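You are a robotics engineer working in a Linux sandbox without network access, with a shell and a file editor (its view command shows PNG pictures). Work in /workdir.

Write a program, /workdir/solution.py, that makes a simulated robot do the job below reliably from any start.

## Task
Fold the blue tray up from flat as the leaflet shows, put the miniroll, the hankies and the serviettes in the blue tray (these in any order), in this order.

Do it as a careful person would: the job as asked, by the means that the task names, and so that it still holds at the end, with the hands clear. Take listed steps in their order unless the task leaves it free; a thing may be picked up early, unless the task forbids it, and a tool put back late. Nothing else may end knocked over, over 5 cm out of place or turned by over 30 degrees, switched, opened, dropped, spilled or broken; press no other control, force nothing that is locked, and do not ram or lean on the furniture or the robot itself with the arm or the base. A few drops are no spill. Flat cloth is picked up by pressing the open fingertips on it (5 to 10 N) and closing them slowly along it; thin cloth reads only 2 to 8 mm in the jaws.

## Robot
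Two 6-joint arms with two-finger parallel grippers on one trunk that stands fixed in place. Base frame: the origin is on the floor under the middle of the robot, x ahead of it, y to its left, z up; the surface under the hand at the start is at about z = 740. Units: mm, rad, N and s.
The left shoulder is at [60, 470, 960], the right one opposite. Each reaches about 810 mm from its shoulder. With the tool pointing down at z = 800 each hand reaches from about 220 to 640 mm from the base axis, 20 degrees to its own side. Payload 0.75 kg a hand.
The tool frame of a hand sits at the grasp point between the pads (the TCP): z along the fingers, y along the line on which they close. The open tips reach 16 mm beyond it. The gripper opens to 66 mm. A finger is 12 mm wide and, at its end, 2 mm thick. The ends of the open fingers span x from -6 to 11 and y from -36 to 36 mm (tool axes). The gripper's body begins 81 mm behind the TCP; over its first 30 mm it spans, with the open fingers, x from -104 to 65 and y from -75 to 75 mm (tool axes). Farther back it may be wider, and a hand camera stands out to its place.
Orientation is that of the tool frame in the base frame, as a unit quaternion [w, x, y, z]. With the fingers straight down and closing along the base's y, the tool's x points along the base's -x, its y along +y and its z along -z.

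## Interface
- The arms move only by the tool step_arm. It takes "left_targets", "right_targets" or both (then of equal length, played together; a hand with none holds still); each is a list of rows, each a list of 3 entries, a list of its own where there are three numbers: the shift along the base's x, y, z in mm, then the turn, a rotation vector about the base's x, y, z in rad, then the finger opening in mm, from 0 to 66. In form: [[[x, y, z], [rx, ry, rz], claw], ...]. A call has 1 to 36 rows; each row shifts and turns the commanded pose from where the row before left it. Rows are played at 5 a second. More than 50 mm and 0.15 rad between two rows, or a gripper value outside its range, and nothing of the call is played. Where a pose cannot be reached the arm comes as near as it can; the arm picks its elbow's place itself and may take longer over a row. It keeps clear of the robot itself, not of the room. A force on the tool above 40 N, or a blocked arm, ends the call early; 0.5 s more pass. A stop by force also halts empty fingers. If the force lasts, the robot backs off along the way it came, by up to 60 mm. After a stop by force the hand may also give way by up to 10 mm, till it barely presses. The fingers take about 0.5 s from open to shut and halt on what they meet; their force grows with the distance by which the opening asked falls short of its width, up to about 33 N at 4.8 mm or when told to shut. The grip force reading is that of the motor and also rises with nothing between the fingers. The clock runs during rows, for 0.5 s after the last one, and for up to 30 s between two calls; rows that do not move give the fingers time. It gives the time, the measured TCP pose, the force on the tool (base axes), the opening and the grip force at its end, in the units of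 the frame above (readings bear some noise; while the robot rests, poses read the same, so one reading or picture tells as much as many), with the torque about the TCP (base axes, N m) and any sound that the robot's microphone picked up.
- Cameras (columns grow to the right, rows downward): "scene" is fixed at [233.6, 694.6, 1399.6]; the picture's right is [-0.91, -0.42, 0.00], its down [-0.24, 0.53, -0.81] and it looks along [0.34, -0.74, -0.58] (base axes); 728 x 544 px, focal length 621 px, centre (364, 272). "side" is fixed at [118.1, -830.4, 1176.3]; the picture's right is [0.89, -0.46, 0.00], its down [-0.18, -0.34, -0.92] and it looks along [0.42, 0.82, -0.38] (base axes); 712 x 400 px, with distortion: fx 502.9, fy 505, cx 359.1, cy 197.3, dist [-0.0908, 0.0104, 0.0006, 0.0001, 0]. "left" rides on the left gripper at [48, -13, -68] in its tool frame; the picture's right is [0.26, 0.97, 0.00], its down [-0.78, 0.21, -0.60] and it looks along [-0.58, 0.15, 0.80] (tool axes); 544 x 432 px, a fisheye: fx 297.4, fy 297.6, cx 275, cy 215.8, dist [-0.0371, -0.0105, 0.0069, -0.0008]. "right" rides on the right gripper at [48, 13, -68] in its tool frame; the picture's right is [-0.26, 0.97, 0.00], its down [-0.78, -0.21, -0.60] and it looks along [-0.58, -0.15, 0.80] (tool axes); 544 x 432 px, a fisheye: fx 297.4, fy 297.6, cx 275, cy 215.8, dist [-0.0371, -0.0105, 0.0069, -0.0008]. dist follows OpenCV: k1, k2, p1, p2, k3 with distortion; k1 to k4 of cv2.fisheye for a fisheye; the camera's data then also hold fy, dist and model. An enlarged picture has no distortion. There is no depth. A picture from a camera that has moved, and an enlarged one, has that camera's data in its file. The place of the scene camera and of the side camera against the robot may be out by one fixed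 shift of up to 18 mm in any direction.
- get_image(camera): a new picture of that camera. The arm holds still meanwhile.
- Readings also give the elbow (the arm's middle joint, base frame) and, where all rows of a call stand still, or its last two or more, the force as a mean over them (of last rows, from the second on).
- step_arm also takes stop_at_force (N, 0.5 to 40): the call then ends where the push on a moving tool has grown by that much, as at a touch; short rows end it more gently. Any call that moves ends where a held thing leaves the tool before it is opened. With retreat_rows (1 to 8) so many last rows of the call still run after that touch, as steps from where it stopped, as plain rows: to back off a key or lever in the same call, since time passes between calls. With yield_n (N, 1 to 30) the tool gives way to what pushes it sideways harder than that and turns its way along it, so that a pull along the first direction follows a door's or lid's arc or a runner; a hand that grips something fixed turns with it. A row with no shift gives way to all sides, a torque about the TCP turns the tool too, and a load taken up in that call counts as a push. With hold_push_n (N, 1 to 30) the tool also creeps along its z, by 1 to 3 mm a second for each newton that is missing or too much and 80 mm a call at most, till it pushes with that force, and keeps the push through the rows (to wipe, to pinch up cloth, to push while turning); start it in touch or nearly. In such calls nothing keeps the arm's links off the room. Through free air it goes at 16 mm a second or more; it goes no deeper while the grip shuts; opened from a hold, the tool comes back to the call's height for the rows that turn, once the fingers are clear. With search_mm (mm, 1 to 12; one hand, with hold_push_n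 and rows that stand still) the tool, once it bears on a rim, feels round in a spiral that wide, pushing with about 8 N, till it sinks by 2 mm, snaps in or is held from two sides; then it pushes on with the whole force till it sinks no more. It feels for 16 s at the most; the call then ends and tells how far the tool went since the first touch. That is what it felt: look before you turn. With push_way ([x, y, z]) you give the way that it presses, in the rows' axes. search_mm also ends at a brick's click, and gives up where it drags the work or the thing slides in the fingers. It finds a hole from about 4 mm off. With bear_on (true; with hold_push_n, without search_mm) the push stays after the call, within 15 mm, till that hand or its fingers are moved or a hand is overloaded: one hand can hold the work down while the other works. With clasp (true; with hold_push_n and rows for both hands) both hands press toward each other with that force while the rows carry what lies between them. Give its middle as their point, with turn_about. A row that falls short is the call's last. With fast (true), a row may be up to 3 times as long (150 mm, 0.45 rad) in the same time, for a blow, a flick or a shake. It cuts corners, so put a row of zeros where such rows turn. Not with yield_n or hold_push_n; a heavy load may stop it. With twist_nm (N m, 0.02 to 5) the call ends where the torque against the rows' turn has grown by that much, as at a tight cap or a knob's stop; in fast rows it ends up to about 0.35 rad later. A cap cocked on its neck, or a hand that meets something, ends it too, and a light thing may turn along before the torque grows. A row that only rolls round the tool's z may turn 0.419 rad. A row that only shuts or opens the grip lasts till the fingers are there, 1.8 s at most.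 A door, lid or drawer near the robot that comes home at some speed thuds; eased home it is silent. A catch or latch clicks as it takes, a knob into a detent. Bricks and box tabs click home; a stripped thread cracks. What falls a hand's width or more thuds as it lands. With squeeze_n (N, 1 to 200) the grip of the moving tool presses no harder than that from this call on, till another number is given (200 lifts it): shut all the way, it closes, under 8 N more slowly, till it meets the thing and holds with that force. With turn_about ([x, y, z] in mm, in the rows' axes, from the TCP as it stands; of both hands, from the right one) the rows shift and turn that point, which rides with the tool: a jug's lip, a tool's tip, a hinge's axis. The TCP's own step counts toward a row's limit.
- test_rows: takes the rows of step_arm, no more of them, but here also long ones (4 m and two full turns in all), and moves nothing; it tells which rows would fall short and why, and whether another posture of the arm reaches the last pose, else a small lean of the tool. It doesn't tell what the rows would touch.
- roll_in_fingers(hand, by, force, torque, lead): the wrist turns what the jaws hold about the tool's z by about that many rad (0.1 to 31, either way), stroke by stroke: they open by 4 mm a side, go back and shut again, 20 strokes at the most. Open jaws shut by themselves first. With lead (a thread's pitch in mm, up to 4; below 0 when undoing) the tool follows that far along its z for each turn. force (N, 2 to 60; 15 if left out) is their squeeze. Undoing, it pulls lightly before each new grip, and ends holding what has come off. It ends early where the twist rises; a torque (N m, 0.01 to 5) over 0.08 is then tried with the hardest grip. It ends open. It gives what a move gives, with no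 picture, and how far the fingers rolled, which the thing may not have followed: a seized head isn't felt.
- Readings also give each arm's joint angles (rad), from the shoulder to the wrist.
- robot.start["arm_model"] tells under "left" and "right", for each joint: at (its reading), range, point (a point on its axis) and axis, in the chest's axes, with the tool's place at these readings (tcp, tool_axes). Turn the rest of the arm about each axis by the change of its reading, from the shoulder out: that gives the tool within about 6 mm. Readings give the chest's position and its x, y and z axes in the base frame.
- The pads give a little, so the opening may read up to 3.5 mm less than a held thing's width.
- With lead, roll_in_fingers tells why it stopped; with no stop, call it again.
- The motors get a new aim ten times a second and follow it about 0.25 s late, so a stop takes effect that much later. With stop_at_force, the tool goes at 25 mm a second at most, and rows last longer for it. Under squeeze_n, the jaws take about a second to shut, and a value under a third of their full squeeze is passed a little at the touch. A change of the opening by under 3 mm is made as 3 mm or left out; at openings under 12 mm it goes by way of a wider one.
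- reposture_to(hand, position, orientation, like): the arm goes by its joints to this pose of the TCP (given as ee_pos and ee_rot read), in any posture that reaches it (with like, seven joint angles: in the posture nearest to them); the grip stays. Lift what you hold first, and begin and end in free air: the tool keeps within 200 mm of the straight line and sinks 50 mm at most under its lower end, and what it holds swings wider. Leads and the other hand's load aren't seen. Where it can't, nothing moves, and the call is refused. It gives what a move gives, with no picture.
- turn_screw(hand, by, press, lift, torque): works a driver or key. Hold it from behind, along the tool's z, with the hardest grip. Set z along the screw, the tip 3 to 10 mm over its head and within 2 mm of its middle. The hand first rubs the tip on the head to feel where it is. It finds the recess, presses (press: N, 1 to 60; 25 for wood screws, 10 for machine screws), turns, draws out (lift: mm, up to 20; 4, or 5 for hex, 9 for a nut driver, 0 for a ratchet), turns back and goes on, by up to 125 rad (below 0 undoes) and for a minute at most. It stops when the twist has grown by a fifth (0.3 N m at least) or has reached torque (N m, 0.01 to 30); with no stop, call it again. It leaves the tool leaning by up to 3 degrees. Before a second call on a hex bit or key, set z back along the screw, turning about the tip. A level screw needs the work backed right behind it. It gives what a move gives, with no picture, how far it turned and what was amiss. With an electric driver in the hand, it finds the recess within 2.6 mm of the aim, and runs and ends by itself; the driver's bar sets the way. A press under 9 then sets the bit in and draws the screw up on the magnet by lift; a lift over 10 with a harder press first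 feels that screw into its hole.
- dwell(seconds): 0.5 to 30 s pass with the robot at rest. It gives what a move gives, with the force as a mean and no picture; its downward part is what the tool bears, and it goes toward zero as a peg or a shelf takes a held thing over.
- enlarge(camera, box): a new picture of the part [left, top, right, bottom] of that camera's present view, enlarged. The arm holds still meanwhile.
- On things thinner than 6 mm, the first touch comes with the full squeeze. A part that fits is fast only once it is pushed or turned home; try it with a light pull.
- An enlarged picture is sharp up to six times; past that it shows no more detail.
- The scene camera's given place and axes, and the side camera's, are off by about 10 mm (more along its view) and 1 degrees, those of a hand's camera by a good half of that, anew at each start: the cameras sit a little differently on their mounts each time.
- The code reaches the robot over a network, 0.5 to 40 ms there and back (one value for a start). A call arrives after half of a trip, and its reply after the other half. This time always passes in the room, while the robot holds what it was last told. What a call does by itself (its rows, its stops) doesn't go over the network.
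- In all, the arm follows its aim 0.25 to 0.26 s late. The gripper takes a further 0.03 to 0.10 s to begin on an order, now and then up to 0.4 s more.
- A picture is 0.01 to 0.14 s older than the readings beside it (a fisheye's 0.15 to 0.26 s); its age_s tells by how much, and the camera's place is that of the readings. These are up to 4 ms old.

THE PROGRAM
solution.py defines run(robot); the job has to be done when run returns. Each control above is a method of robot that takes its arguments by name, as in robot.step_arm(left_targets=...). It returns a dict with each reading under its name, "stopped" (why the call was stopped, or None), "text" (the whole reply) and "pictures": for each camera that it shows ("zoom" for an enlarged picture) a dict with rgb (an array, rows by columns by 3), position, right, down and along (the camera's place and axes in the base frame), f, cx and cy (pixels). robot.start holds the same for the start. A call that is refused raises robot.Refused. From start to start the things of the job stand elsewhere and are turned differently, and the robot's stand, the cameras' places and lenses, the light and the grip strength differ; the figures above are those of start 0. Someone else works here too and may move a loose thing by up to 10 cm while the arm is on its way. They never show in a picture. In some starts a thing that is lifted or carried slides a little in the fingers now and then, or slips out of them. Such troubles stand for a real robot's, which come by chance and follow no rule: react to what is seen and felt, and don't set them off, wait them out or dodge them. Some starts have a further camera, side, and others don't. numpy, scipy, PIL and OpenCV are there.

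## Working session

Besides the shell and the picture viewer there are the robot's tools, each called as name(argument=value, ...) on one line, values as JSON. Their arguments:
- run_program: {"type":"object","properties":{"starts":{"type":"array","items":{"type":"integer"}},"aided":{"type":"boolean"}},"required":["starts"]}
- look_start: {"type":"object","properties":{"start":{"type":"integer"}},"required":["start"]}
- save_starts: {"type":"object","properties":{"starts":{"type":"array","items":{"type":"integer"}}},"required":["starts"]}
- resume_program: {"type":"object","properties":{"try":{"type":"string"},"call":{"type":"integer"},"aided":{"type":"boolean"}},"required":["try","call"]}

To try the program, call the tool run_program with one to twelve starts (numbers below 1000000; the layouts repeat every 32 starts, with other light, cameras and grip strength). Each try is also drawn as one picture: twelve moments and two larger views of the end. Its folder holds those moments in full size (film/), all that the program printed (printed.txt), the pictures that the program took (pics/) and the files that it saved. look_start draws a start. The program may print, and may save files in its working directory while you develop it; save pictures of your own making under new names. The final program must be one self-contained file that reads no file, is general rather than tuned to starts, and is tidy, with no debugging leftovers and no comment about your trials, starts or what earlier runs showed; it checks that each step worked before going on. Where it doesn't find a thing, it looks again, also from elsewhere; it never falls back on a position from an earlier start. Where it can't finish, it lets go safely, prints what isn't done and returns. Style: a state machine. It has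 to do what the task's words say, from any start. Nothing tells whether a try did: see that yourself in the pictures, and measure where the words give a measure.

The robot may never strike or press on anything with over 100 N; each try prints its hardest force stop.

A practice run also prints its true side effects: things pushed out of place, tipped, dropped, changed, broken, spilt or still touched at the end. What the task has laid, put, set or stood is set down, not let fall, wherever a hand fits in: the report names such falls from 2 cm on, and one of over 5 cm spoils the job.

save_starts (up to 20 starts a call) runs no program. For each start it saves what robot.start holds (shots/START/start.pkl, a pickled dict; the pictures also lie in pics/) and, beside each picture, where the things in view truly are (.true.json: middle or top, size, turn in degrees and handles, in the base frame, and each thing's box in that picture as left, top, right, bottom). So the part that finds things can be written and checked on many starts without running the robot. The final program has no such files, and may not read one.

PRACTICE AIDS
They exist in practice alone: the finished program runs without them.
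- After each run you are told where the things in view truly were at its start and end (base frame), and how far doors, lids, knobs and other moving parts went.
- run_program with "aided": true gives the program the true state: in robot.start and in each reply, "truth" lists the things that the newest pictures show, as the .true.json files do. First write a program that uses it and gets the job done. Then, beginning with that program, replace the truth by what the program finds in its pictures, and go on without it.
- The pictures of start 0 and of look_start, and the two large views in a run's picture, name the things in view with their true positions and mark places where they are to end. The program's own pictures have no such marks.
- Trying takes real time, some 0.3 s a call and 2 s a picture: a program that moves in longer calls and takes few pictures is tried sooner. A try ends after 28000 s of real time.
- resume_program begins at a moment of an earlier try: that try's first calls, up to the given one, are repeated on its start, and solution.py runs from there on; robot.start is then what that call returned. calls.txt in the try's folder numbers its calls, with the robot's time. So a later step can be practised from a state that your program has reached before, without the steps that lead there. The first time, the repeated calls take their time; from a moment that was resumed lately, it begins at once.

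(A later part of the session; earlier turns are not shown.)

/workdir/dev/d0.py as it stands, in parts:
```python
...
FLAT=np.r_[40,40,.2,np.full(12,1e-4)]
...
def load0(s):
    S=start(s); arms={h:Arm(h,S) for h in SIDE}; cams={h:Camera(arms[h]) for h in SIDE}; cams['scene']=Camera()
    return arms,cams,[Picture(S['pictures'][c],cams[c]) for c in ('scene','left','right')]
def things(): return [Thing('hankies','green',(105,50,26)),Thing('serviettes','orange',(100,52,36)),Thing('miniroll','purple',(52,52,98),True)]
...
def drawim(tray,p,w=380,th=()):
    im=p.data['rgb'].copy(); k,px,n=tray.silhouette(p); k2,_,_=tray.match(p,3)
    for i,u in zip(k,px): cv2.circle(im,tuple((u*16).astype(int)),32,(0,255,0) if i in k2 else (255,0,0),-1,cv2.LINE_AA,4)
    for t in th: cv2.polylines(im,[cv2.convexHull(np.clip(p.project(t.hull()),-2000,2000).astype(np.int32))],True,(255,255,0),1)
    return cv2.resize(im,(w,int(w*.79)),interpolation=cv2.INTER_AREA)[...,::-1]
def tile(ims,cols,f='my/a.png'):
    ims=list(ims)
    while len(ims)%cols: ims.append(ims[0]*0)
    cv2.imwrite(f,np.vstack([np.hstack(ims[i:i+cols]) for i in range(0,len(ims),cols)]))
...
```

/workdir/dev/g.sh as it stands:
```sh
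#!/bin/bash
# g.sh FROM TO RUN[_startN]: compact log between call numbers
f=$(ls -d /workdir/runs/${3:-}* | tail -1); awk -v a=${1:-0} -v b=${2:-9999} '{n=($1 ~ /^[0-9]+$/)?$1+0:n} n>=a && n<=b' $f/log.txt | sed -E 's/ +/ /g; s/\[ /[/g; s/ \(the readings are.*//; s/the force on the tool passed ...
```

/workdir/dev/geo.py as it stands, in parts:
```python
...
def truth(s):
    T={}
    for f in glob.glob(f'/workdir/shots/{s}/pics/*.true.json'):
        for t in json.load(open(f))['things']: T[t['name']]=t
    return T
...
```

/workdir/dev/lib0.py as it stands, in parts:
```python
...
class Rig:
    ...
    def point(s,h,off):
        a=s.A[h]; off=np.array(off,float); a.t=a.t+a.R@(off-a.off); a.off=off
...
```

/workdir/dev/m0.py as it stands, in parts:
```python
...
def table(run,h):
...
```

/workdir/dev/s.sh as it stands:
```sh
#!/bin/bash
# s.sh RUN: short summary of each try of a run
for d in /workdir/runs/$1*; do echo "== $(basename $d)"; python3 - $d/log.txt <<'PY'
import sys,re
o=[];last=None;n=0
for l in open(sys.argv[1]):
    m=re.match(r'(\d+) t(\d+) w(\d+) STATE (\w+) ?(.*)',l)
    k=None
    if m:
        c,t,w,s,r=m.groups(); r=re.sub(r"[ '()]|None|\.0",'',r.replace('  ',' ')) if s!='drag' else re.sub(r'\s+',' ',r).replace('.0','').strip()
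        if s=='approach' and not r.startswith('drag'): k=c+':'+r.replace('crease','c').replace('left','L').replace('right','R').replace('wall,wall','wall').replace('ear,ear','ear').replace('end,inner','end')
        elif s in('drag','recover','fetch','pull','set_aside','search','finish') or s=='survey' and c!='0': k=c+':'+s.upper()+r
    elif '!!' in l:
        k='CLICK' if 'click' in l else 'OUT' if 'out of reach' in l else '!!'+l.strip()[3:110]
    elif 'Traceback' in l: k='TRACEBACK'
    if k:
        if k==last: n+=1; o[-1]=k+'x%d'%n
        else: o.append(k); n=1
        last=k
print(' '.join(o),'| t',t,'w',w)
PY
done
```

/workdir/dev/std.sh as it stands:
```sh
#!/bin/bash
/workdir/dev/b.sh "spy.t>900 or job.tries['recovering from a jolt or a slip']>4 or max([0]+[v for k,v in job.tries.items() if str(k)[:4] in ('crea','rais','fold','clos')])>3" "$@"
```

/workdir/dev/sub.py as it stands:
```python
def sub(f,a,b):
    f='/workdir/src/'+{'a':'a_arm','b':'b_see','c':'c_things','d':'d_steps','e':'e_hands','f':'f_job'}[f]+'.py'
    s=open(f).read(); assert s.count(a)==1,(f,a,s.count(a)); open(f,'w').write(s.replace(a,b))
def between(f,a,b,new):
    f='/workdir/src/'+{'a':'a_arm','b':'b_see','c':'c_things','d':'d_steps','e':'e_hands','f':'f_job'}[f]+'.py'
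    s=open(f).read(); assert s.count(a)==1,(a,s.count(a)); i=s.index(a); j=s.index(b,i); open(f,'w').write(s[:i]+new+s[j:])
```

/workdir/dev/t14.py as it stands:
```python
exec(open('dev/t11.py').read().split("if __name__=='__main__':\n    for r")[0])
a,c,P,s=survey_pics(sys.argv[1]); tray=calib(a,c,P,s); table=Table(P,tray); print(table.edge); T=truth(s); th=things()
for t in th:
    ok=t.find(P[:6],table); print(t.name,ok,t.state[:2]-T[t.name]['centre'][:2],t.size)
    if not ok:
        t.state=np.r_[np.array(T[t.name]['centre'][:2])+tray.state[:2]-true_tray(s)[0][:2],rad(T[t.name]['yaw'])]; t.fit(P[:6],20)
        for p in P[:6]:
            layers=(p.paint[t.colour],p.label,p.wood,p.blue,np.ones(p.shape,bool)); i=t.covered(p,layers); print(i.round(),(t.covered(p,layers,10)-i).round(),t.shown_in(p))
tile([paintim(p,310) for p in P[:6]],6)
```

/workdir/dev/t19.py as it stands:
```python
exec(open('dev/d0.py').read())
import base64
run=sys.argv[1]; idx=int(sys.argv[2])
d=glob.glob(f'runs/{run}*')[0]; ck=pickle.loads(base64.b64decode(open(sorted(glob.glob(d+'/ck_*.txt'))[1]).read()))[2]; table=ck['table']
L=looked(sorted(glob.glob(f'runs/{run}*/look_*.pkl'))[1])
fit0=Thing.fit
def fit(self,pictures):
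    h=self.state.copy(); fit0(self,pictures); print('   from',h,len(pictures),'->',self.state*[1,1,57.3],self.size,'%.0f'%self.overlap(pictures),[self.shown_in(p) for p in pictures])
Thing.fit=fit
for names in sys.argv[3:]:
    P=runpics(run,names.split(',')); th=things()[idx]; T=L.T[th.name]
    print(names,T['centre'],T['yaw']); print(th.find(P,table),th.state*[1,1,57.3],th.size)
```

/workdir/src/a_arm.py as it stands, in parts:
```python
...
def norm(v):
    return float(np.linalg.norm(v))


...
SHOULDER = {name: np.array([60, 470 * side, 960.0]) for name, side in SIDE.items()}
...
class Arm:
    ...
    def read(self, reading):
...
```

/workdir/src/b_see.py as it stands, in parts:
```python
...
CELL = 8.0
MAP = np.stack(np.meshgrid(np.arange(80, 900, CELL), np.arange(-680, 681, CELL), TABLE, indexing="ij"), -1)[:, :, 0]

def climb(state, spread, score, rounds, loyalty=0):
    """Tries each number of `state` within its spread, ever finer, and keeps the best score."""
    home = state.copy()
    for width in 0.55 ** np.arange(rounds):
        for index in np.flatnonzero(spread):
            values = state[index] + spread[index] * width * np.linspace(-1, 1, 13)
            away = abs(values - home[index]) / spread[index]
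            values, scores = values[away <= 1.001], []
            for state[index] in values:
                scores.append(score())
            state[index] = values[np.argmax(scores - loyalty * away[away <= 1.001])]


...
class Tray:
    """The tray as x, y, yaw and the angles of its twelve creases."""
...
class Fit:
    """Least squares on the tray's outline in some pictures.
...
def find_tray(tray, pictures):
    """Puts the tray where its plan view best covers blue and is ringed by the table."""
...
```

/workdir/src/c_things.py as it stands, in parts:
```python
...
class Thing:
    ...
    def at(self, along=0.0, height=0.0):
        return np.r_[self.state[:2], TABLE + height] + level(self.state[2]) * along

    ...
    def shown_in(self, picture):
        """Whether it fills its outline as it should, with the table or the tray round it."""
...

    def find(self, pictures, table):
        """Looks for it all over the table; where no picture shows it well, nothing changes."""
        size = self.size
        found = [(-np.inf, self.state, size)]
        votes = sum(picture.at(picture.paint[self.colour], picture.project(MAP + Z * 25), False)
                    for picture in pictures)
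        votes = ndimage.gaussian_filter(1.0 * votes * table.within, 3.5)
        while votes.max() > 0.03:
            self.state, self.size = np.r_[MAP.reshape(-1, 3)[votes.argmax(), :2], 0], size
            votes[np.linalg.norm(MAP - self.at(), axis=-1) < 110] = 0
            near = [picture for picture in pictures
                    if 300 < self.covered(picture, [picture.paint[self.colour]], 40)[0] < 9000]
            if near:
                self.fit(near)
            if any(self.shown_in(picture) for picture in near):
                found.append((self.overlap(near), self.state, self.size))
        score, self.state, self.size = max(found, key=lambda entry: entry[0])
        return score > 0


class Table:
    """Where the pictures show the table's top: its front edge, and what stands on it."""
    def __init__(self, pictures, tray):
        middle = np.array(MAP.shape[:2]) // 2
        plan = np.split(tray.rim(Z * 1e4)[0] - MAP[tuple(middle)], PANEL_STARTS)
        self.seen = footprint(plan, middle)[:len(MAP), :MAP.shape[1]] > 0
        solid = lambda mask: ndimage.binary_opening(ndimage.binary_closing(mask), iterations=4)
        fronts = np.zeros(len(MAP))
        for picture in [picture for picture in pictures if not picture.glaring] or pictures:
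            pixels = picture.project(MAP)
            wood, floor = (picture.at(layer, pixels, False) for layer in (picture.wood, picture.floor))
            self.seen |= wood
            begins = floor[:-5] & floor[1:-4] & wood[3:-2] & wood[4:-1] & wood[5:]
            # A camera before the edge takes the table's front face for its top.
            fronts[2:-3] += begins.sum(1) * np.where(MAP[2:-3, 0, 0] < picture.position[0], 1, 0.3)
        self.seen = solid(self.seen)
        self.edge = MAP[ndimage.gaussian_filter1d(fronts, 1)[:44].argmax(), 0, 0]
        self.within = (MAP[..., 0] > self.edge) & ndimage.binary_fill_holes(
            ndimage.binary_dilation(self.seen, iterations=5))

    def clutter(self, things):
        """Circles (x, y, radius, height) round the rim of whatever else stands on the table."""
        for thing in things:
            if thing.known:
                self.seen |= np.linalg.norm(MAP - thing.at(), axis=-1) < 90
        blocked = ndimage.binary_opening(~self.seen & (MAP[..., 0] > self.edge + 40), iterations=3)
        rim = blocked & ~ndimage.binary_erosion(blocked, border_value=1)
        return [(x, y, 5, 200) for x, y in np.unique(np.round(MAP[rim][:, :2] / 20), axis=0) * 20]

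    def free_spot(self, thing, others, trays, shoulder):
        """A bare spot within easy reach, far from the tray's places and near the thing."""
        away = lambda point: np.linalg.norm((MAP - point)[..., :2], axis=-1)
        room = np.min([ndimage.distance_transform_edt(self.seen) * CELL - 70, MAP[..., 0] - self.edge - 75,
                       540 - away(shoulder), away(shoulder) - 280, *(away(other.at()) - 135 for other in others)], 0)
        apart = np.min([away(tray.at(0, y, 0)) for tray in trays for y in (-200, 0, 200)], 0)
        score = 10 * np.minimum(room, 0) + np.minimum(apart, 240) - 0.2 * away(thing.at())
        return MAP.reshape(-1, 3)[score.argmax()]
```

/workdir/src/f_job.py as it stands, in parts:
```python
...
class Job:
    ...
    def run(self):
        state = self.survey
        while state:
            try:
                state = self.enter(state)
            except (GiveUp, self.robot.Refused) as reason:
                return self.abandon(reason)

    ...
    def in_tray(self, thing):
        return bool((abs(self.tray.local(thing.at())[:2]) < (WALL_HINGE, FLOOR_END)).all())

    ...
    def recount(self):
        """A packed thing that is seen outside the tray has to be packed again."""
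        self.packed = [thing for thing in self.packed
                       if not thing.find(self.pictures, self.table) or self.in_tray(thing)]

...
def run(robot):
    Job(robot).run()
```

View /workdir/my/a.png

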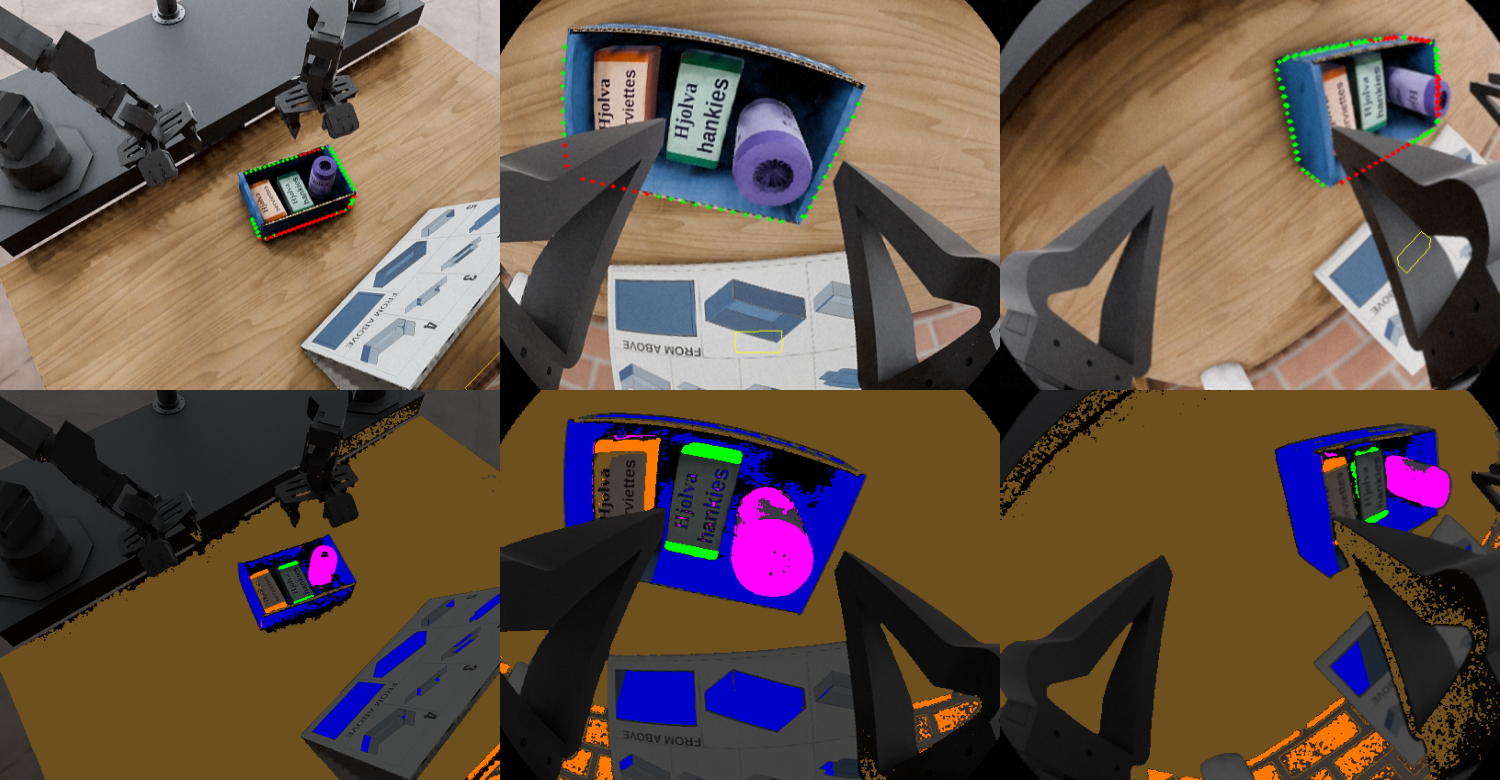

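```bash
cd /workdir; cat > /tmp/e.py <<'EOF'
exec(open('dev/sub.py').read())
sub('b','''def climb(state''','''def away_from(point):
    """Level distance of each cell of the map from a point."""
    return np.linalg.norm((MAP - point)[..., :2], axis=-1)


def climb(state''')
sub('c','''    def find(self, pictures, table):
        """Looks for it all over the table; where no picture shows it well, nothing changes."""''','''    def find(self, pictures, area):
        """Looks for it in an area of the map; where no picture shows it well, nothing changes."""''')
sub('c','1.0 * votes * table.within','1.0 * votes * area')
sub('c','votes[np.linalg.norm(MAP - self.at(), axis=-1) < 110] = 0','votes[away_from(self.at()) < 110] = 0')
sub('c','if any(self.shown_in(picture) for picture in near):','if area.flat[away_from(self.at()).argmin()] and any(self.shown_in(picture) for picture in near):')
sub('c','''        self.within = (MAP[..., 0] > self.edge) & ndimage.binary_fill_holes(
            ndimage.binary_dilation(self.seen, iterations=5))
''','''        self.within = (ndimage.binary_fill_holes(ndimage.binary_dilation(self.seen, iterations=5))
                       & (MAP[..., 0] > self.edge) & (np.minimum(*map(away_from, SHOULDER.values())) < 790))
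''')
sub('c','self.seen |= np.linalg.norm(MAP - thing.at(), axis=-1) < 90','self.seen |= away_from(thing.at()) < 90')
between('c','        away = lambda point','        return MAP.reshape(-1, 3)[score.argmax()]','''        room = np.min([ndimage.distance_transform_edt(self.seen) * CELL - 70, MAP[..., 0] - self.edge - 75,
                       130 - abs(away_from(shoulder) - 410), *(away_from(other.at()) - 135 for other in others)], 0)
        apart = np.min([away_from(tray.at(0, y, 0)) for tray in trays for y in (-200, 0, 200)], 0)
        score = 10 * np.minimum(room, 0) + np.minimum(apart, 240) - 0.2 * away_from(thing.at())
''')
sub('f','''        self.packed = [thing for thing in self.packed
                       if not thing.find(self.pictures, self.table) or self.in_tray(thing)]''','''        around = self.table.within & (away_from(self.tray.at(0, 0, 0)) < 240)
        self.packed = [thing for thing in self.packed if not thing.find(self.pictures, around) or self.in_tray(thing)]''')
sub('f','"""A packed thing that is seen outside the tray has','"""A packed thing that is seen beside the tray has')
s=open('src/f_job.py').read(); import re
s=re.sub(r'(\.find\(.*), self\.table\)',r'\1, self.table.within)',s); open('src/f_job.py','w').write(s)
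EOF
python3 /tmp/e.py; grep -n "\.find(" src/*.py dev/t1[4589].py; cat dev/t15.py; python3 - <<'EOF'
import sys,json,glob; sys.path.insert(0,'dev')
from geo import truth
import numpy as np
m=[]
for s in range(32):
    T=truth(s)
    for n in ('hankies','serviettes','miniroll'):
        c=np.array(T[n]['centre'][:2]); m.append((round(min(np.hypot(*(c-[60,470*k])) for k in (-1,1))),s,n,c))
print(sorted(m,key=lambda r:r[0])[-8:])
EOF
```

```text
src/f_job.py:128:                thing.known = thing.find(self.pictures, self.table.within)
src/f_job.py:155:            thing.known = thing.find(pictures[:6], self.table.within)
src/f_job.py:163:            thing.known = thing.find(pictures, self.table.within)
src/f_job.py:364:        thing.known = thing.find(self.photograph([hand, "scene"]), self.table.within)
src/f_job.py:460:        self.packed = [thing for thing in self.packed if not thing.find(self.pictures, around) or self.in_tray(thing)]
src/f_job.py:469:        thing.known = thing.find(self.pictures, self.table.within)
dev/t14.py:4:    ok=t.find(P[:6],table); print(t.name,ok,t.state[:2]-T[t.name]['centre'][:2],t.size)
dev/t15.py:9:        ok=k.find(P,tb); g=T.get(k.name)
dev/t19.py:12:    print(names,T['centre'],T['yaw']); print(th.find(P,table),th.state*[1,1,57.3],th.size)
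exec(open('dev/d0.py').read())
from multiprocessing import Pool
def one(s):
    cv2.setNumThreads(1)
    arms,cams,P=load0(s); t=Tray(); find_tray(t,P)
    Fit(t,t.state.copy(),FLAT,P,True).run((40,30,20,12,6,3)); c,y=true_tray(s); e=np.r_[t.state[:2]-c[:2],wrapped(deg(t.state[2]-y),180)]
    t0=time.time(); tb=Table(P,t); th=things(); T=truth(s); g,b=t.agreement(P); o='%3d L%d %s ag %d/%d edge %d'%(s,s%32,e,g,b,tb.edge); bad=norm(e)>20 or b>.05*g or g<80
    for k in th:
        ok=k.find(P,tb); g=T.get(k.name)
        if g is None: o+=' | %s unseen%s'%(k.name[:3],' FOUND' if ok else ''); bad|=ok; continue
        d=k.state[:2]-g['centre'][:2]-e[:2]; a=0 if k.is_round else wrapped(deg(k.state[2])-g['yaw'],180)
        bad|=not ok or k.size!=k.rests[0] or norm(d)>16 or abs(a)>12
        o+=' | %s %s %.0f%s'%(k.name[:3],d,a,'' if k.size==k.rests[0] else ' REST') if ok else ' | %s ---'%k.name[:3]
    pickle.dump((t.state,tb.edge,tb.clutter(th),[k.state for k in th],[k.known for k in th]),open(f'my/lay{s}.pkl','wb')) if s>=200 else 0
    return s,bad,o+' %.1fs'%(time.time()-t0),tb.edge-e[0]
if __name__=='__main__':
    S=eval(sys.argv[1]); E={}
    with Pool(4) as p:
        for s,bad,o,edge in p.imap(one,S):
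            E.setdefault(s%32,[]).append(int(edge))
            if bad: print(o,flush=True)
    print({k:E[k] for k in sorted(E)})
[(659, 14, 'hankies', array([ 695., -294.])), (661, 7, 'miniroll', array([692., 277.])), (662, 7, 'hankies', array([ 712., -356.])), (662, 22, 'miniroll', array([695., 284.])), (667, 9, 'hankies', array([ 702., -290.])), (667, 21, 'miniroll', array([642., 145.])), (680, 30, 'hankies', array([ 735., -386.])), (680, 31, 'miniroll', array([719., 303.]))]
```

```bash
cd /workdir; sed -i 's/k.find(P,tb)/k.find(P,tb.within)/' dev/t15.py; sed -i 's/find(P\[:6\],table)/find(P[:6],table.within)/' dev/t14.py; sed -i 's/th.find(P,table)/th.find(P,table.within)/' dev/t19.py; export OMP_NUM_THREADS=1; time python3 dev/t15.py "range(200,240)" | cut -c1-170; dev/std.sh
```

```text
204 L12 [10.9 -1.3 -0.6] ag 244/0 edge 216 | han [-2.7 -2.6] -1 | ser [-5.7 -0.6] -0 | min --- 8.9s
225 L1 [-1.0 -2.0  0.4] ag 256/0 edge 256 | han [ 2.3 -0.1] 1 | ser [ 2.1  0.4] 1 | min --- 5.4s
233 L9 [ 7.4  3.2  0.0] ag 190/0 edge 264 | han [ 2.4  1.7] 0 | ser [-0.6 -0.8] -0 | min --- 7.1s
{0: [261], 1: [257], 2: [206], 3: [258], 4: [255], 5: [257], 6: [355], 7: [304], 8: [259, 255], 9: [254, 256], 10: [260, 255], 11: [209, 210], 12: [205, 212], 13: [260, 2
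1915 solution.py
real	1m16.434s
user	2m28.742s
sys	0m0.493s
```

```bash
cd /workdir; cat > /tmp/v.py <<'EOF'
exec(open('dev/d0.py').read())
ims=[]
for s in (204,225,233):
    arms,cams,P=load0(s); t=Tray(); find_tray(t,P); Fit(t,t.state.copy(),FLAT,P,True).run((40,30,20,12,6,3)); tb=Table(P,t); k=things()[2]; T=truth(s)['miniroll']['centre']
    print(s,T,tb.within.flat[away_from(np.array(T)).argmin()],k.find(P,np.ones(MAP.shape[:2],bool)),k.state)
    k.state[:2]=T[:2]; ims+=[drawim(t,p,330,[k]) for p in P]
tile(ims,3)
EOF
python3 /tmp/v.py
```

```text
204 [640.0, 366.0, 789.0] True False [ 0.0  0.0  0.0]
225 [469.0, 327.0, 789.0] True False [ 0.0  0.0  0.0]
233 [485.0, 428.0, 789.0] True False [ 0.0  0.0  0.0]
```

View /workdir/my/a.png

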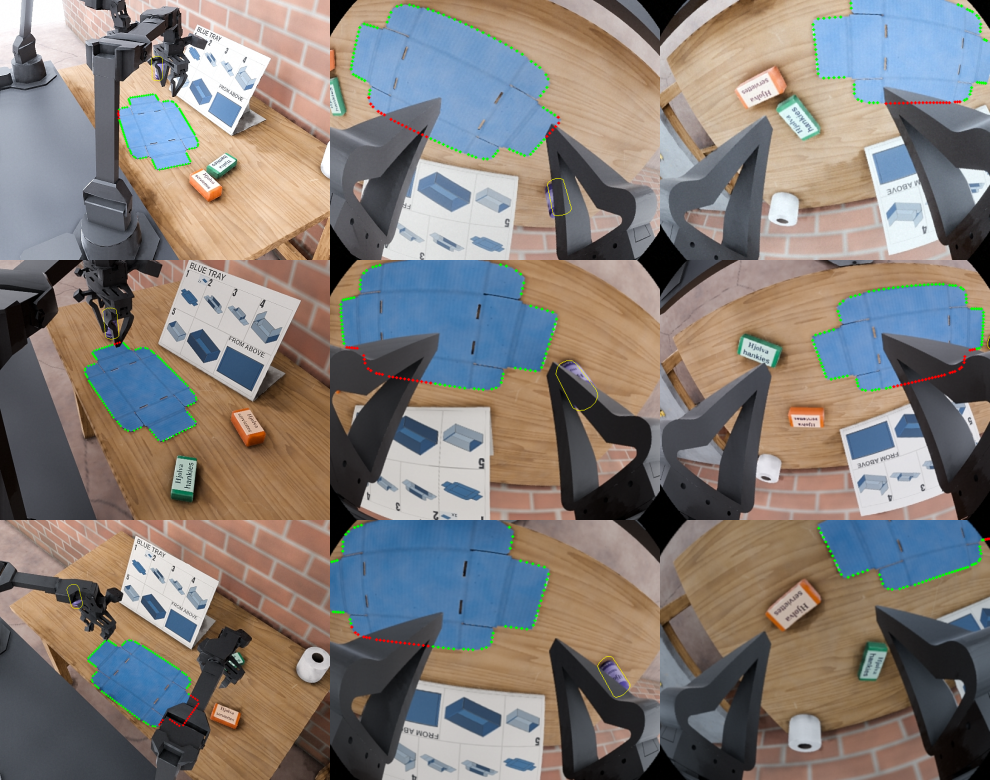

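run_program(starts=[86,95,49], aided=true)

```text
start 86: the program ran to its end; ended at 566 s after 367 calls; force stops 3, the hardest at 48 N; side effects: none; picture: runs/065_start86/film.png
truly, at the start (base frame, mm): blue tray middle [451.0, 1.0, 741.0], turned -105.0 degrees; miniroll middle [695.0, 284.0, 789.0], turned -131.0 degrees; blue tray inside top [455.0, 0.0, 743.0], turned -105.0 degrees; hankies middle [646.0, -346.0, 753.0], turned -166.0 degrees; serviettes middle [429.0, -382.0, 758.0], turned 102.0 degrees; blue tray left front ear middle [393.0, 156.0, 741.0], turned to 0.0 degrees (shut 90.0, open 0.0); blue tray left outer wall middle [487.0, 136.0, 741.0], turned to 0.0 degrees (shut 90.0, open 0.0); blue tray left wall top middle [496.0, 170.0, 741.0], turned to 0.0 degrees (shut 90.0, open 0.0); blue tray left inner wall middle [505.0, 203.0, 741.0], turned to 0.0 degrees (shut 90.0, open 0.0); blue tray front wall middle [356.0, 26.0, 741.0], turned to 0.0 degrees (shut 90.0, open 0.0); blue tray left back ear middle [579.0, 106.0, 741.0], turned to 0.0 degrees (shut 90.0, open 0.0); blue tray right front ear middle [322.0, -104.0, 741.0], turned to 0.0 degrees (shut 90.0, open 0.0); blue tray right inner wall middle [396.0, -201.0, 741.0], turned to 0.0 degrees (shut 90.0, open 0.0); blue tray right wall top middle [405.0, -168.0, 741.0], turned to 0.0 degrees (shut 90.0, open 0.0); blue tray right outer wall middle [414.0, -134.0, 741.0], turned to 0.0 degrees (shut 90.0, open 0.0); blue tray back wall middle [546.0, -25.0, 741.0], turned to 0.0 degrees (shut 90.0, open 0.0)
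truly, at the end (base frame, mm): blue tray middle [416.0, 26.0, 741.0], turned -91.0 degrees; miniroll middle [695.0, 284.0, 789.0], turned -131.0 degrees; blue tray inside top [420.0, 26.0, 743.0], turned -91.0 degrees; hankies middle [646.0, -346.0, 753.0], turned -166.0 degrees; serviettes middle [429.0, -382.0, 758.0], turned 102.0 degrees; blue tray right wall top middle [415.0, -79.0, 805.0], turned to 84.9 degrees (shut 90.0, open 0.0); blue tray left wall top middle [417.0, 131.0, 805.0], turned to 83.6 degrees (shut 90.0, open 0.0); blue tray right inner wall middle [415.0, -76.0, 774.0], turned to 94.5 degrees (shut 90.0, open 0.0); blue tray right outer wall middle [415.0, -83.0, 773.0], turned to 89.6 degrees (shut 90.0, open 0.0); blue tray left inner wall middle [417.0, 127.0, 774.0], turned to 95.7 degrees (shut 90.0, open 0.0); blue tray right front ear middle [378.0, -79.0, 772.0], turned to 89.6 degrees (shut 90.0, open 0.0); blue tray right back ear middle [452.0, -80.0, 772.0], turned to 89.6 degrees (shut 90.0, open 0.0); blue tray left outer wall middle [417.0, 134.0, 773.0], turned to 89.6 degrees (shut 90.0, open 0.0); blue tray left front ear middle [380.0, 131.0, 772.0], turned to 89.6 degrees (shut 90.0, open 0.0); blue tray left back ear middle [454.0, 131.0, 772.0], turned to 89.6 degrees (shut 90.0, open 0.0); blue tray front wall middle [349.0, 27.0, 773.0], turned to 89.3 degrees (shut 90.0, open 0.0)
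truly, parts that move: blue tray left front ear turns from 90 (shut) to 0 (open) degrees: 0 at the start, -28 to 156 on the way, 89.6 at the end; blue tray left outer wall turns from 90 (shut) to 0 (open) degrees: 0 at the start, -0.1 to 90.5 on the way, 89.6 at the end; blue tray left wall top turns from 90 (shut) to 0 (open) degrees: 0 at the start, -1.2 to 99.8 on the way, 83.6 at the end; blue tray left inner wall turns from 90 (shut) to 0 (open) degrees: 0 at the start, 0 to 110.9 on the way, 95.7 at the end; blue tray front wall turns from 90 (shut) to 0 (open) degrees: 0 at the start, 0 to 147.1 on the way, 89.3 at the end; blue tray left back ear turns from 90 (shut) to 0 (open) degrees: 0 at the start, -68.8 to 159.8 on the way, 89.6 at the end; blue tray right front ear turns from 90 (shut) to 0 (open) degrees: 0 at the start, -28 to 158.4 on the way, 89.6 at the end; blue tray right inner wall turns from 90 (shut) to 0 (open) degrees: 0 at the start, 0 to 111.3 on the way, 94.5 at the end
Stopped: development stop. Not done: folding the tray, packing the hankies, packing the serviettes, packing the miniroll.
t 566.5 calls 367 pics 113 {'sliding the tray': 2, 'closing end -1': 4, 'recovering from a jolt or a slip': 3}

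start 95: the program ran to its end; ended at 584 s after 391 calls; force stops 0; side effects: none; picture: runs/065_start95/film.png
truly, at the start (base frame, mm): blue tray middle [490.0, 21.0, 741.0], turned -78.0 degrees; miniroll middle [719.0, 302.0, 789.0], turned 105.0 degrees; blue tray inside top [493.0, 22.0, 743.0], turned -78.0 degrees; hankies middle [673.0, -419.0, 753.0], turned 170.0 degrees; serviettes middle [474.0, -327.0, 758.0], turned -146.0 degrees; blue tray left front ear middle [366.0, 132.0, 741.0], turned to 0.0 degrees (shut 90.0, open 0.0); blue tray front wall middle [394.0, 0.0, 741.0], turned to 0.0 degrees (shut 90.0, open 0.0); blue tray right front ear middle [424.0, -131.0, 741.0], turned to 0.0 degrees (shut 90.0, open 0.0); blue tray left outer wall middle [459.0, 158.0, 741.0], turned to 0.0 degrees (shut 90.0, open 0.0); blue tray right inner wall middle [535.0, -183.0, 741.0], turned to 0.0 degrees (shut 90.0, open 0.0); blue tray left wall top middle [452.0, 192.0, 741.0], turned to 0.0 degrees (shut 90.0, open 0.0); blue tray right wall top middle [527.0, -150.0, 741.0], turned to 0.0 degrees (shut 90.0, open 0.0); blue tray right outer wall middle [520.0, -116.0, 741.0], turned to 0.0 degrees (shut 90.0, open 0.0); blue tray left inner wall middle [445.0, 225.0, 741.0], turned to 0.0 degrees (shut 90.0, open 0.0); blue tray left back ear middle [555.0, 174.0, 741.0], turned to 0.0 degrees (shut 90.0, open 0.0); blue tray back wall middle [585.0, 42.0, 741.0], turned to 0.0 degrees (shut 90.0, open 0.0)
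truly, at the end (base frame, mm): blue tray middle [410.0, -29.0, 741.0], turned -94.0 degrees; miniroll middle [799.0, 339.0, 789.0], turned 101.0 degrees; blue tray inside top [414.0, -29.0, 743.0], turned -94.0 degrees; hankies middle [410.0, -26.0, 756.0], turned 176.0 degrees; serviettes middle [407.0, -98.0, 761.0], turned -179.0 degrees; blue tray right wall top middle [402.0, -134.0, 805.0], turned to 84.5 degrees (shut 90.0, open 0.0); blue tray right front ear middle [366.0, -131.0, 772.0], turned to 89.6 degrees (shut 90.0, open 0.0); blue tray right outer wall middle [402.0, -137.0, 773.0], turned to 89.6 degrees (shut 90.0, open 0.0); blue tray right inner wall middle [403.0, -130.0, 774.0], turned to 94.8 degrees (shut 90.0, open 0.0); blue tray right back ear middle [439.0, -136.0, 772.0], turned to 89.6 degrees (shut 90.0, open 0.0); blue tray front wall middle [343.0, -24.0, 773.0], turned to 89.4 degrees (shut 90.0, open 0.0); blue tray back wall middle [476.0, -33.0, 773.0], turned to 89.4 degrees (shut 90.0, open 0.0); blue tray left wall top middle [417.0, 76.0, 805.0], turned to 84.5 degrees (shut 90.0, open 0.0); blue tray left front ear middle [380.0, 79.0, 772.0], turned to 89.6 degrees (shut 90.0, open 0.0); blue tray left inner wall middle [417.0, 72.0, 774.0], turned to 94.8 degrees (shut 90.0, open 0.0); blue tray left outer wall middle [417.0, 80.0, 773.0], turned to 89.6 degrees (shut 90.0, open 0.0)
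truly, parts that move: blue tray left front ear turns from 90 (shut) to 0 (open) degrees: 0 at the start, -27.9 to 157.8 on the way, 89.6 at the end; blue tray front wall turns from 90 (shut) to 0 (open) degrees: 0 at the start, 0 to 147 on the way, 89.4 at the end; blue tray right front ear turns from 90 (shut) to 0 (open) degrees: 0 at the start, -27.9 to 153.4 on the way, 89.6 at the end; blue tray left outer wall turns from 90 (shut) to 0 (open) degrees: 0 at the start, -0.1 to 90.6 on the way, 89.6 at the end; blue tray right inner wall turns from 90 (shut) to 0 (open) degrees: 0 at the start, 0 to 110.9 on the way, 94.8 at the end; blue tray left wall top turns from 90 (shut) to 0 (open) degrees: 0 at the start, -0.6 to 97.8 on the way, 84.5 at the end; blue tray right wall top turns from 90 (shut) to 0 (open) degrees: 0 at the start, -0.6 to 99.8 on the way, 84.5 at the end; blue tray right outer wall turns from 90 (shut) to 0 (open) degrees: 0 at the start, -0.1 to 90.5 on the way, 89.6 at the end
Stopped: the miniroll lie out of reach. Not done: packing the miniroll.
t 583.9 calls 391 pics 127 {'sliding the tray': 4, 'picking up the miniroll': 2}

start 49: the program ran to its end; ended at 133 s after 99 calls; force stops 0; side effects: none; picture: runs/065_start49/film.png
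truly, at the start (base frame, mm): blue tray middle [427.0, -16.0, 741.0], turned -104.0 degrees; miniroll middle [496.0, 332.0, 789.0], turned -109.0 degrees; blue tray inside top [430.0, -17.0, 743.0], turned -104.0 degrees; hankies middle [578.0, -409.0, 753.0], turned -67.0 degrees; serviettes middle [298.0, -332.0, 758.0], turned -175.0 degrees; blue tray left front ear middle [365.0, 138.0, 741.0], turned to 0.0 degrees (shut 90.0, open 0.0); blue tray right front ear middle [300.0, -124.0, 741.0], turned to 0.0 degrees (shut 90.0, open 0.0); blue tray right wall top middle [384.0, -186.0, 741.0], turned to 0.0 degrees (shut 90.0, open 0.0); blue tray right outer wall middle [393.0, -152.0, 741.0], turned to 0.0 degrees (shut 90.0, open 0.0); blue tray right inner wall middle [376.0, -219.0, 741.0], turned to 0.0 degrees (shut 90.0, open 0.0); blue tray front wall middle [331.0, 7.0, 741.0], turned to 0.0 degrees (shut 90.0, open 0.0); blue tray left outer wall middle [460.0, 119.0, 741.0], turned to 0.0 degrees (shut 90.0, open 0.0); blue tray left wall top middle [469.0, 153.0, 741.0], turned to 0.0 degrees (shut 90.0, open 0.0); blue tray left inner wall middle [477.0, 186.0, 741.0], turned to 0.0 degrees (shut 90.0, open 0.0); blue tray right back ear middle [488.0, -171.0, 741.0], turned to 0.0 degrees (shut 90.0, open 0.0); blue tray left back ear middle [553.0, 91.0, 741.0], turned to 0.0 degrees (shut 90.0, open 0.0)
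truly, at the end (base frame, mm): blue tray middle [425.0, -18.0, 741.0], turned -105.0 degrees; miniroll middle [496.0, 332.0, 789.0], turned -109.0 degrees; blue tray inside top [429.0, -19.0, 743.0], turned -105.0 degrees; hankies middle [578.0, -409.0, 753.0], turned -67.0 degrees; serviettes middle [298.0, -332.0, 758.0], turned -175.0 degrees; blue tray left outer wall middle [462.0, 117.0, 742.0], turned to 0.1 degrees (shut 90.0, open 0.0); blue tray right back ear middle [483.0, -173.0, 742.0], turned to 0.0 degrees (shut 90.0, open 0.0); blue tray left wall top middle [471.0, 151.0, 742.0], turned to -0.0 degrees (shut 90.0, open 0.0); blue tray back wall middle [520.0, -44.0, 742.0], turned to 0.1 degrees (shut 90.0, open 0.0); blue tray left back ear middle [554.0, 87.0, 742.0], turned to 0.1 degrees (shut 90.0, open 0.0); blue tray left front ear middle [367.0, 138.0, 742.0], turned to 0.0 degrees (shut 90.0, open 0.0); blue tray left inner wall middle [480.0, 184.0, 742.0], turned to -0.0 degrees (shut 90.0, open 0.0); blue tray right outer wall middle [388.0, -153.0, 742.0], turned to 0.3 degrees (shut 90.0, open 0.0); blue tray front wall middle [330.0, 8.0, 742.0], turned to 0.0 degrees (shut 90.0, open 0.0); blue tray right wall top middle [379.0, -187.0, 742.0], turned to -0.1 degrees (shut 90.0, open 0.0); blue tray right inner wall middle [370.0, -220.0, 742.0], turned to -0.0 degrees (shut 90.0, open 0.0)
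truly, parts that move: blue tray left front ear turns from 90 (shut) to 0 (open) degrees: 0 at the start, 0 to 0 on the way, 0 at the end; blue tray right front ear turns from 90 (shut) to 0 (open) degrees: 0 at the start, 0 to 0 on the way, 0 at the end; blue tray right wall top turns from 90 (shut) to 0 (open) degrees: 0 at the start, -0.1 to 0 on the way, -0.1 at the end; blue tray right outer wall turns from 90 (shut) to 0 (open) degrees: 0 at the start, 0 to 0.6 on the way, 0.3 at the end; blue tray right inner wall turns from 90 (shut) to 0 (open) degrees: 0 at the start, 0 to 0 on the way, -0 at the end; blue tray front wall turns from 90 (shut) to 0 (open) degrees: 0 at the start, 0 to 0 on the way, 0 at the end; blue tray left outer wall turns from 90 (shut) to 0 (open) degrees: 0 at the start, 0 to 0.1 on the way, 0.1 at the end; blue tray left wall top turns from 90 (shut) to 0 (open) degrees: 0 at the start, 0 to 0 on the way, -0 at the end
Stopped: development stop. Not done: folding the tray, packing the hankies, packing the serviettes, packing the miniroll.
t 132.6 calls 99 pics 29 {"creasing ('wall', 1)": 4}
```

```bash
cd /workdir; dev/s.sh 065; W=150 dev/g.sh 20 99 065_start49 | grep -v "travel\|press\|STATE [jdc]\|rise\|descend"
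```

```text
== 065_start49
25:c,wall,1,R 49:c,wall,1,R 66:c,wall,1,R 84:c,wall,1,R | t 129 w 286
== 065_start86
25:c,inner,-1,R 48:c,inner,1,L 79:DRAG[410 40 -25] 84:c,wall,-1,L 106:c,wall,1,R 130:wall,1,R 149:wall,-1,L 168:ear,-1,1,L 186:ear,1,-1,R 211:DRAG[ 400 0 5] 216:ear,-1,-1,R 233:ear,1,1,L 251:end,1,L CLICK 282:end,-1,R !!stopped in row 4 (right hand): the force on the tool passed its limit at 44 N (the readings are from after  302:RECOVER 308:end,-1,R !!stopped in row 6 (right hand): the force on the tool passed its limit at 48 N (the readings are from after  318:RECOVER 324:end,-1,R !!stopped in row 6 (right hand): the force on the tool passed its limit at 47 N (the readings are from after  334:RECOVER 340:end,-1,R CLICK | t 563 w 1218
== 065_start95
25:c,inner,1,L 55:DRAG[ 410 10 15] 60:c,wall,1,L 84:c,inner,-1,R 115:DRAG[430 50 -20] 120:c,wall,-1,L 143:wall,-1,L 169:DRAG[390 0 -5] 174:wall,1,R 192:ear,-1,-1,R 210:ear,1,-1,R 222:ear,-1,1,L 240:ear,1,1,L 252:end,1,L CLICK 283:end,-1,R CLICK 327:DRAG[410 -30 0] 332:FETCHserviettes 353:FETCHhankies 374:FETCHminiroll 381:RECOVER 387:FETCHminiroll 390:PULL | t 582 w 1272
 20 t18 survey l[-73.0 100.0 148.4] lag[0.7 -0.2 -1.6] r0.2 F[9 -5 -1] q0.2 w66.0 r[-18.9 -121.9 152.0] lag[-0.6 1.2 2.0] r0.4 F[6 6 -2] q0.2 w66.0
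 23 t21 survey l[-32.9 137.7 135.1] lag[1.0 -0.9 0.1] r0.4 F[9 -5 -1] q0.2 w66.0 r[34.6 -139.0 135.0] lag[-0.3 -0.7 -0.0] r0.4 F[5 8 -1] q0.2 w66.0
 SEE tray [424.6 -18.7 -14.1] err [-2.4 -2.7 -0.1] | h[-1 -6] | s[-4 -1] | m[-1 -1]
 cal left [-0.1 -0.2 -0.2 1.4 0.5 -0.2] [3.9 0.9 -13.1]
 cal right [0.3 0.6 -0.7 -1.7 1.9 3.0] [-6.2 -2.7 5.7]
 edge 160.0
25 t21 w69 STATE approach ('crease', ('wall', 1), 'right') 
 SEE tray [424.5 -18.6 -14.1] err [-2.5 -2.6 -0.1] agree [(88, 0), (40, 0), (59, 0)] | h[-1 -6] | s[-4 -1] | m[-1 -1]
 34 t45 crease r[131.7 -87.4 0.7] lag[-2.8 -2.4 -4.3] r0.7 F[-8 -10 3] q0.0 w66.0
 35 t47 crease r[101.6 -84.9 -0.1] lag[0.0 0.1 -0.7] r0.6 F[-4 -4 26] q0.5 w65.0 p12
 36 t48 crease r[101.4 -85.0 -0.2] lag[-0.2 -0.0 -0.8] r0.4 F[3 6 14] q0.3 w65.2 p12
 37 t48 crease r[101.5 -85.1 -0.4] lag[-0.1 -0.1 -1.0] r0.5 F[5 6 13] q0.2 w65.5 p12
 38 t49 crease r[101.4 -85.1 -0.7] lag[-0.2 -0.1 -1.3] r0.6 F[5 7 12] q0.2 w65.5 p12
 39 t50 crease r[101.4 -85.1 -0.8] lag[-0.2 -0.1 -1.4] r0.5 F[6 7 12] q-0.1 w65.5 p12
 40 t51 crease r[101.8 -85.1 -0.6] lag[0.2 -0.1 -1.2] r0.3 F[7 9 13] q-0.7 w66.0 p12
 41 t56 crease r[98.8 -85.3 -0.8] lag[-2.8 -0.3 -1.4] r0.4 F[2 3 17] q-0.8 w60.5 p15
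 42 t57 crease r[65.9 -85.1 0.4] lag[-2.7 -0.1 -1.2] r0.4 F[5 4 20] q-0.8 w60.5 p15
 43 t59 crease r[58.8 -85.1 -2.3] lag[-9.9 -0.1 -3.9] r2.0 F[5 5 17] q-0.3 w43.8 p15
 44 t61 crease r[69.5 -84.4 4.1] lag[0.9 0.6 2.5] r0.3 F[1 1 -3] q-0.0 w66.0
 45 t62 crease r[72.0 -83.4 62.7] lag[3.4 1.6 1.1] r0.5 F[-7 -10 0] q0.1 w66.0
 SEE tray [424.9 -19.5 -14.4] err [-2.1 -1.5 -0.4] agree [(84, 0), (19, 0), (50, 0)] | h[-1 -6] | s[-4 -1] | m[-1 -1]
49 t64 w146 STATE approach ('crease', ('wall', 1), 'right') 
 53 t68 crease r[136.5 -82.9 6.0] lag[0.5 2.1 1.0] r0.3 F[-8 -11 3] q-0.2 w66.0
 54 t70 crease r[104.6 -82.5 -0.3] lag[1.5 2.5 -0.9] r0.9 F[-2 -1 22] q0.6 w65.5 p12
 55 t71 crease r[104.3 -82.9 -0.1] lag[1.2 2.1 -0.7] r1.4 F[10 13 9] q0.3 w66.0 p12
 56 t72 crease r[104.2 -83.1 -0.3] lag[1.1 1.9 -0.9] r1.6 F[10 13 10] q0.1 w66.0 p12
 57 t72 crease r[103.9 -84.3 -0.6] lag[0.8 0.7 -1.2] r0.6 F[10 12 13] q-0.6 w65.5 p12
 58 t78 crease r[100.0 -84.0 -0.9] lag[-3.1 1.0 -1.5] r0.3 F[3 4 17] q-0.7 w57.2 p15
 59 t79 crease r[67.0 -83.9 0.8] lag[-3.1 1.1 -1.4] r0.3 F[7 8 17] q-0.8 w57.2 p15
 60 t81 crease r[61.3 -83.5 -2.0] lag[-8.8 1.5 -4.2] r1.9 F[7 9 16] q-0.4 w44.2 p15
 61 t83 crease r[68.1 -85.7 2.0] lag[-2.0 -0.7 -0.1] r0.5 F[1 0 -5] q0.0 w66.0
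 62 t84 crease r[72.3 -85.6 61.6] lag[2.1 -0.6 -0.5] r0.5 F[-7 -9 1] q0.1 w66.0
 SEE tray [425.0 -19.9 -14.7] err [-2.0 -1.9 0.3] agree [(84, 0), (19, 0), (50, 0)] | h[-1 -6] | s[-4 -1] | m[-1 -1]
66 t86 w196 STATE approach ('crease', ('wall', 1), 'right') 
 70 t90 crease r[132.4 -84.8 3.7] lag[-0.6 0.2 -1.3] r0.2 F[-1 -2 2] q-0.1 w66.0
 71 t92 crease r[99.7 -85.1 -0.4] lag[-0.4 -0.1 -0.9] r0.8 F[-4 -3 28] q0.6 w65.0 p12
 72 t93 crease r[99.4 -85.5 -0.4] lag[-0.7 -0.5 -0.9] r0.7 F[6 8 13] q0.3 w65.8 p12
 73 t94 crease r[99.3 -85.4 -0.8] lag[-0.8 -0.4 -1.4] r0.7 F[5 7 14] q0.3 w65.8 p12
 74 t94 crease r[99.2 -85.3 -1.0] lag[-0.9 -0.3 -1.6] r0.6 F[6 8 14] q0.0 w65.8 p12
 75 t95 crease r[99.3 -85.4 -0.9] lag[-0.8 -0.4 -1.5] r0.4 F[9 9 14] q-0.7 w65.8 p12
 76 t101 crease r[98.1 -85.6 -1.1] lag[-2.0 -0.6 -1.7] r0.3 F[4 4 17] q-0.6 w61.0 p14
 77 t102 crease r[65.1 -85.3 0.3] lag[-2.1 -0.3 -1.6] r0.3 F[10 9 16] q-0.7 w61.0 p15
 78 t104 crease r[56.8 -85.9 -2.3] lag[-10.3 -0.9 -4.2] r2.2 F[2 -1 15] q-0.2 w43.5 p15
 79 t105 crease r[66.0 -86.7 2.0] lag[-1.2 -1.7 0.1] r0.4 F[-1 -1 -4] q0.0 w65.8
 80 t107 crease r[67.3 -84.8 61.9] lag[0.1 0.2 0.1] r0.4 F[-9 -10 1] q0.2 w65.8
 SEE tray [424.0 -20.1 -15.3] err [-2.0 -2.1 -0.3] agree [(84, 0), (19, 0), (51, 0)] | h[-1 -6] | s[-4 -1] | m[-1 -1]
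84 t108 w244 STATE approach ('crease', ('wall', 1), 'right') 
 88 t113 crease r[137.1 -84.7 4.8] lag[-0.4 0.3 -0.2] r0.1 F[-10 -11 2] q0.1 w65.8
 89 t115 crease r[107.1 -82.9 -0.3] lag[2.5 2.1 -0.9] r0.9 F[3 4 24] q0.6 w65.5 p12
 90 t116 crease r[106.5 -83.2 -0.4] lag[1.9 1.8 -1.0] r1.0 F[9 12 11] q0.3 w66.0 p12
 91 t116 crease r[106.4 -83.5 -0.4] lag[1.8 1.5 -1.0] r0.8 F[11 14 9] q0.3 w66.0 p12
 92 t117 crease r[106.5 -85.0 -0.6] lag[1.9 0.0 -1.2] r0.9 F[11 14 12] q-0.6 w65.5 p12
 93 t123 crease r[101.2 -84.8 -0.7] lag[-3.4 0.2 -1.3] r0.5 F[4 6 22] q-0.9 w55.0 p15
 94 t124 crease r[68.2 -84.1 0.5] lag[-3.4 0.9 -1.5] r0.7 F[6 8 21] q-1.0 w55.0 p15
 95 t126 crease r[63.1 -83.4 -2.1] lag[-8.5 1.6 -4.1] r2.4 F[7 10 16] q-0.3 w43.0 p15
 96 t128 crease r[70.5 -86.3 2.8] lag[-1.1 -1.3 0.8] r0.2 F[3 4 -4] q-0.1 w66.0
 97 t129 crease r[72.5 -85.2 61.2] lag[0.9 -0.2 -0.9] r0.4 F[-9 -10 0] q0.2 w66.0
 98 t131 open_hands l[5.4 88.9 6.3] lag[7.1 -0.6 6.0] r1.3 F[5 -1 7] q0.3 w34.0 r[72.6 -85.0 61.2] lag[1.0 0.0 -0.8] r0.4 F[-8 -10 0] q0.3 w66.0
```

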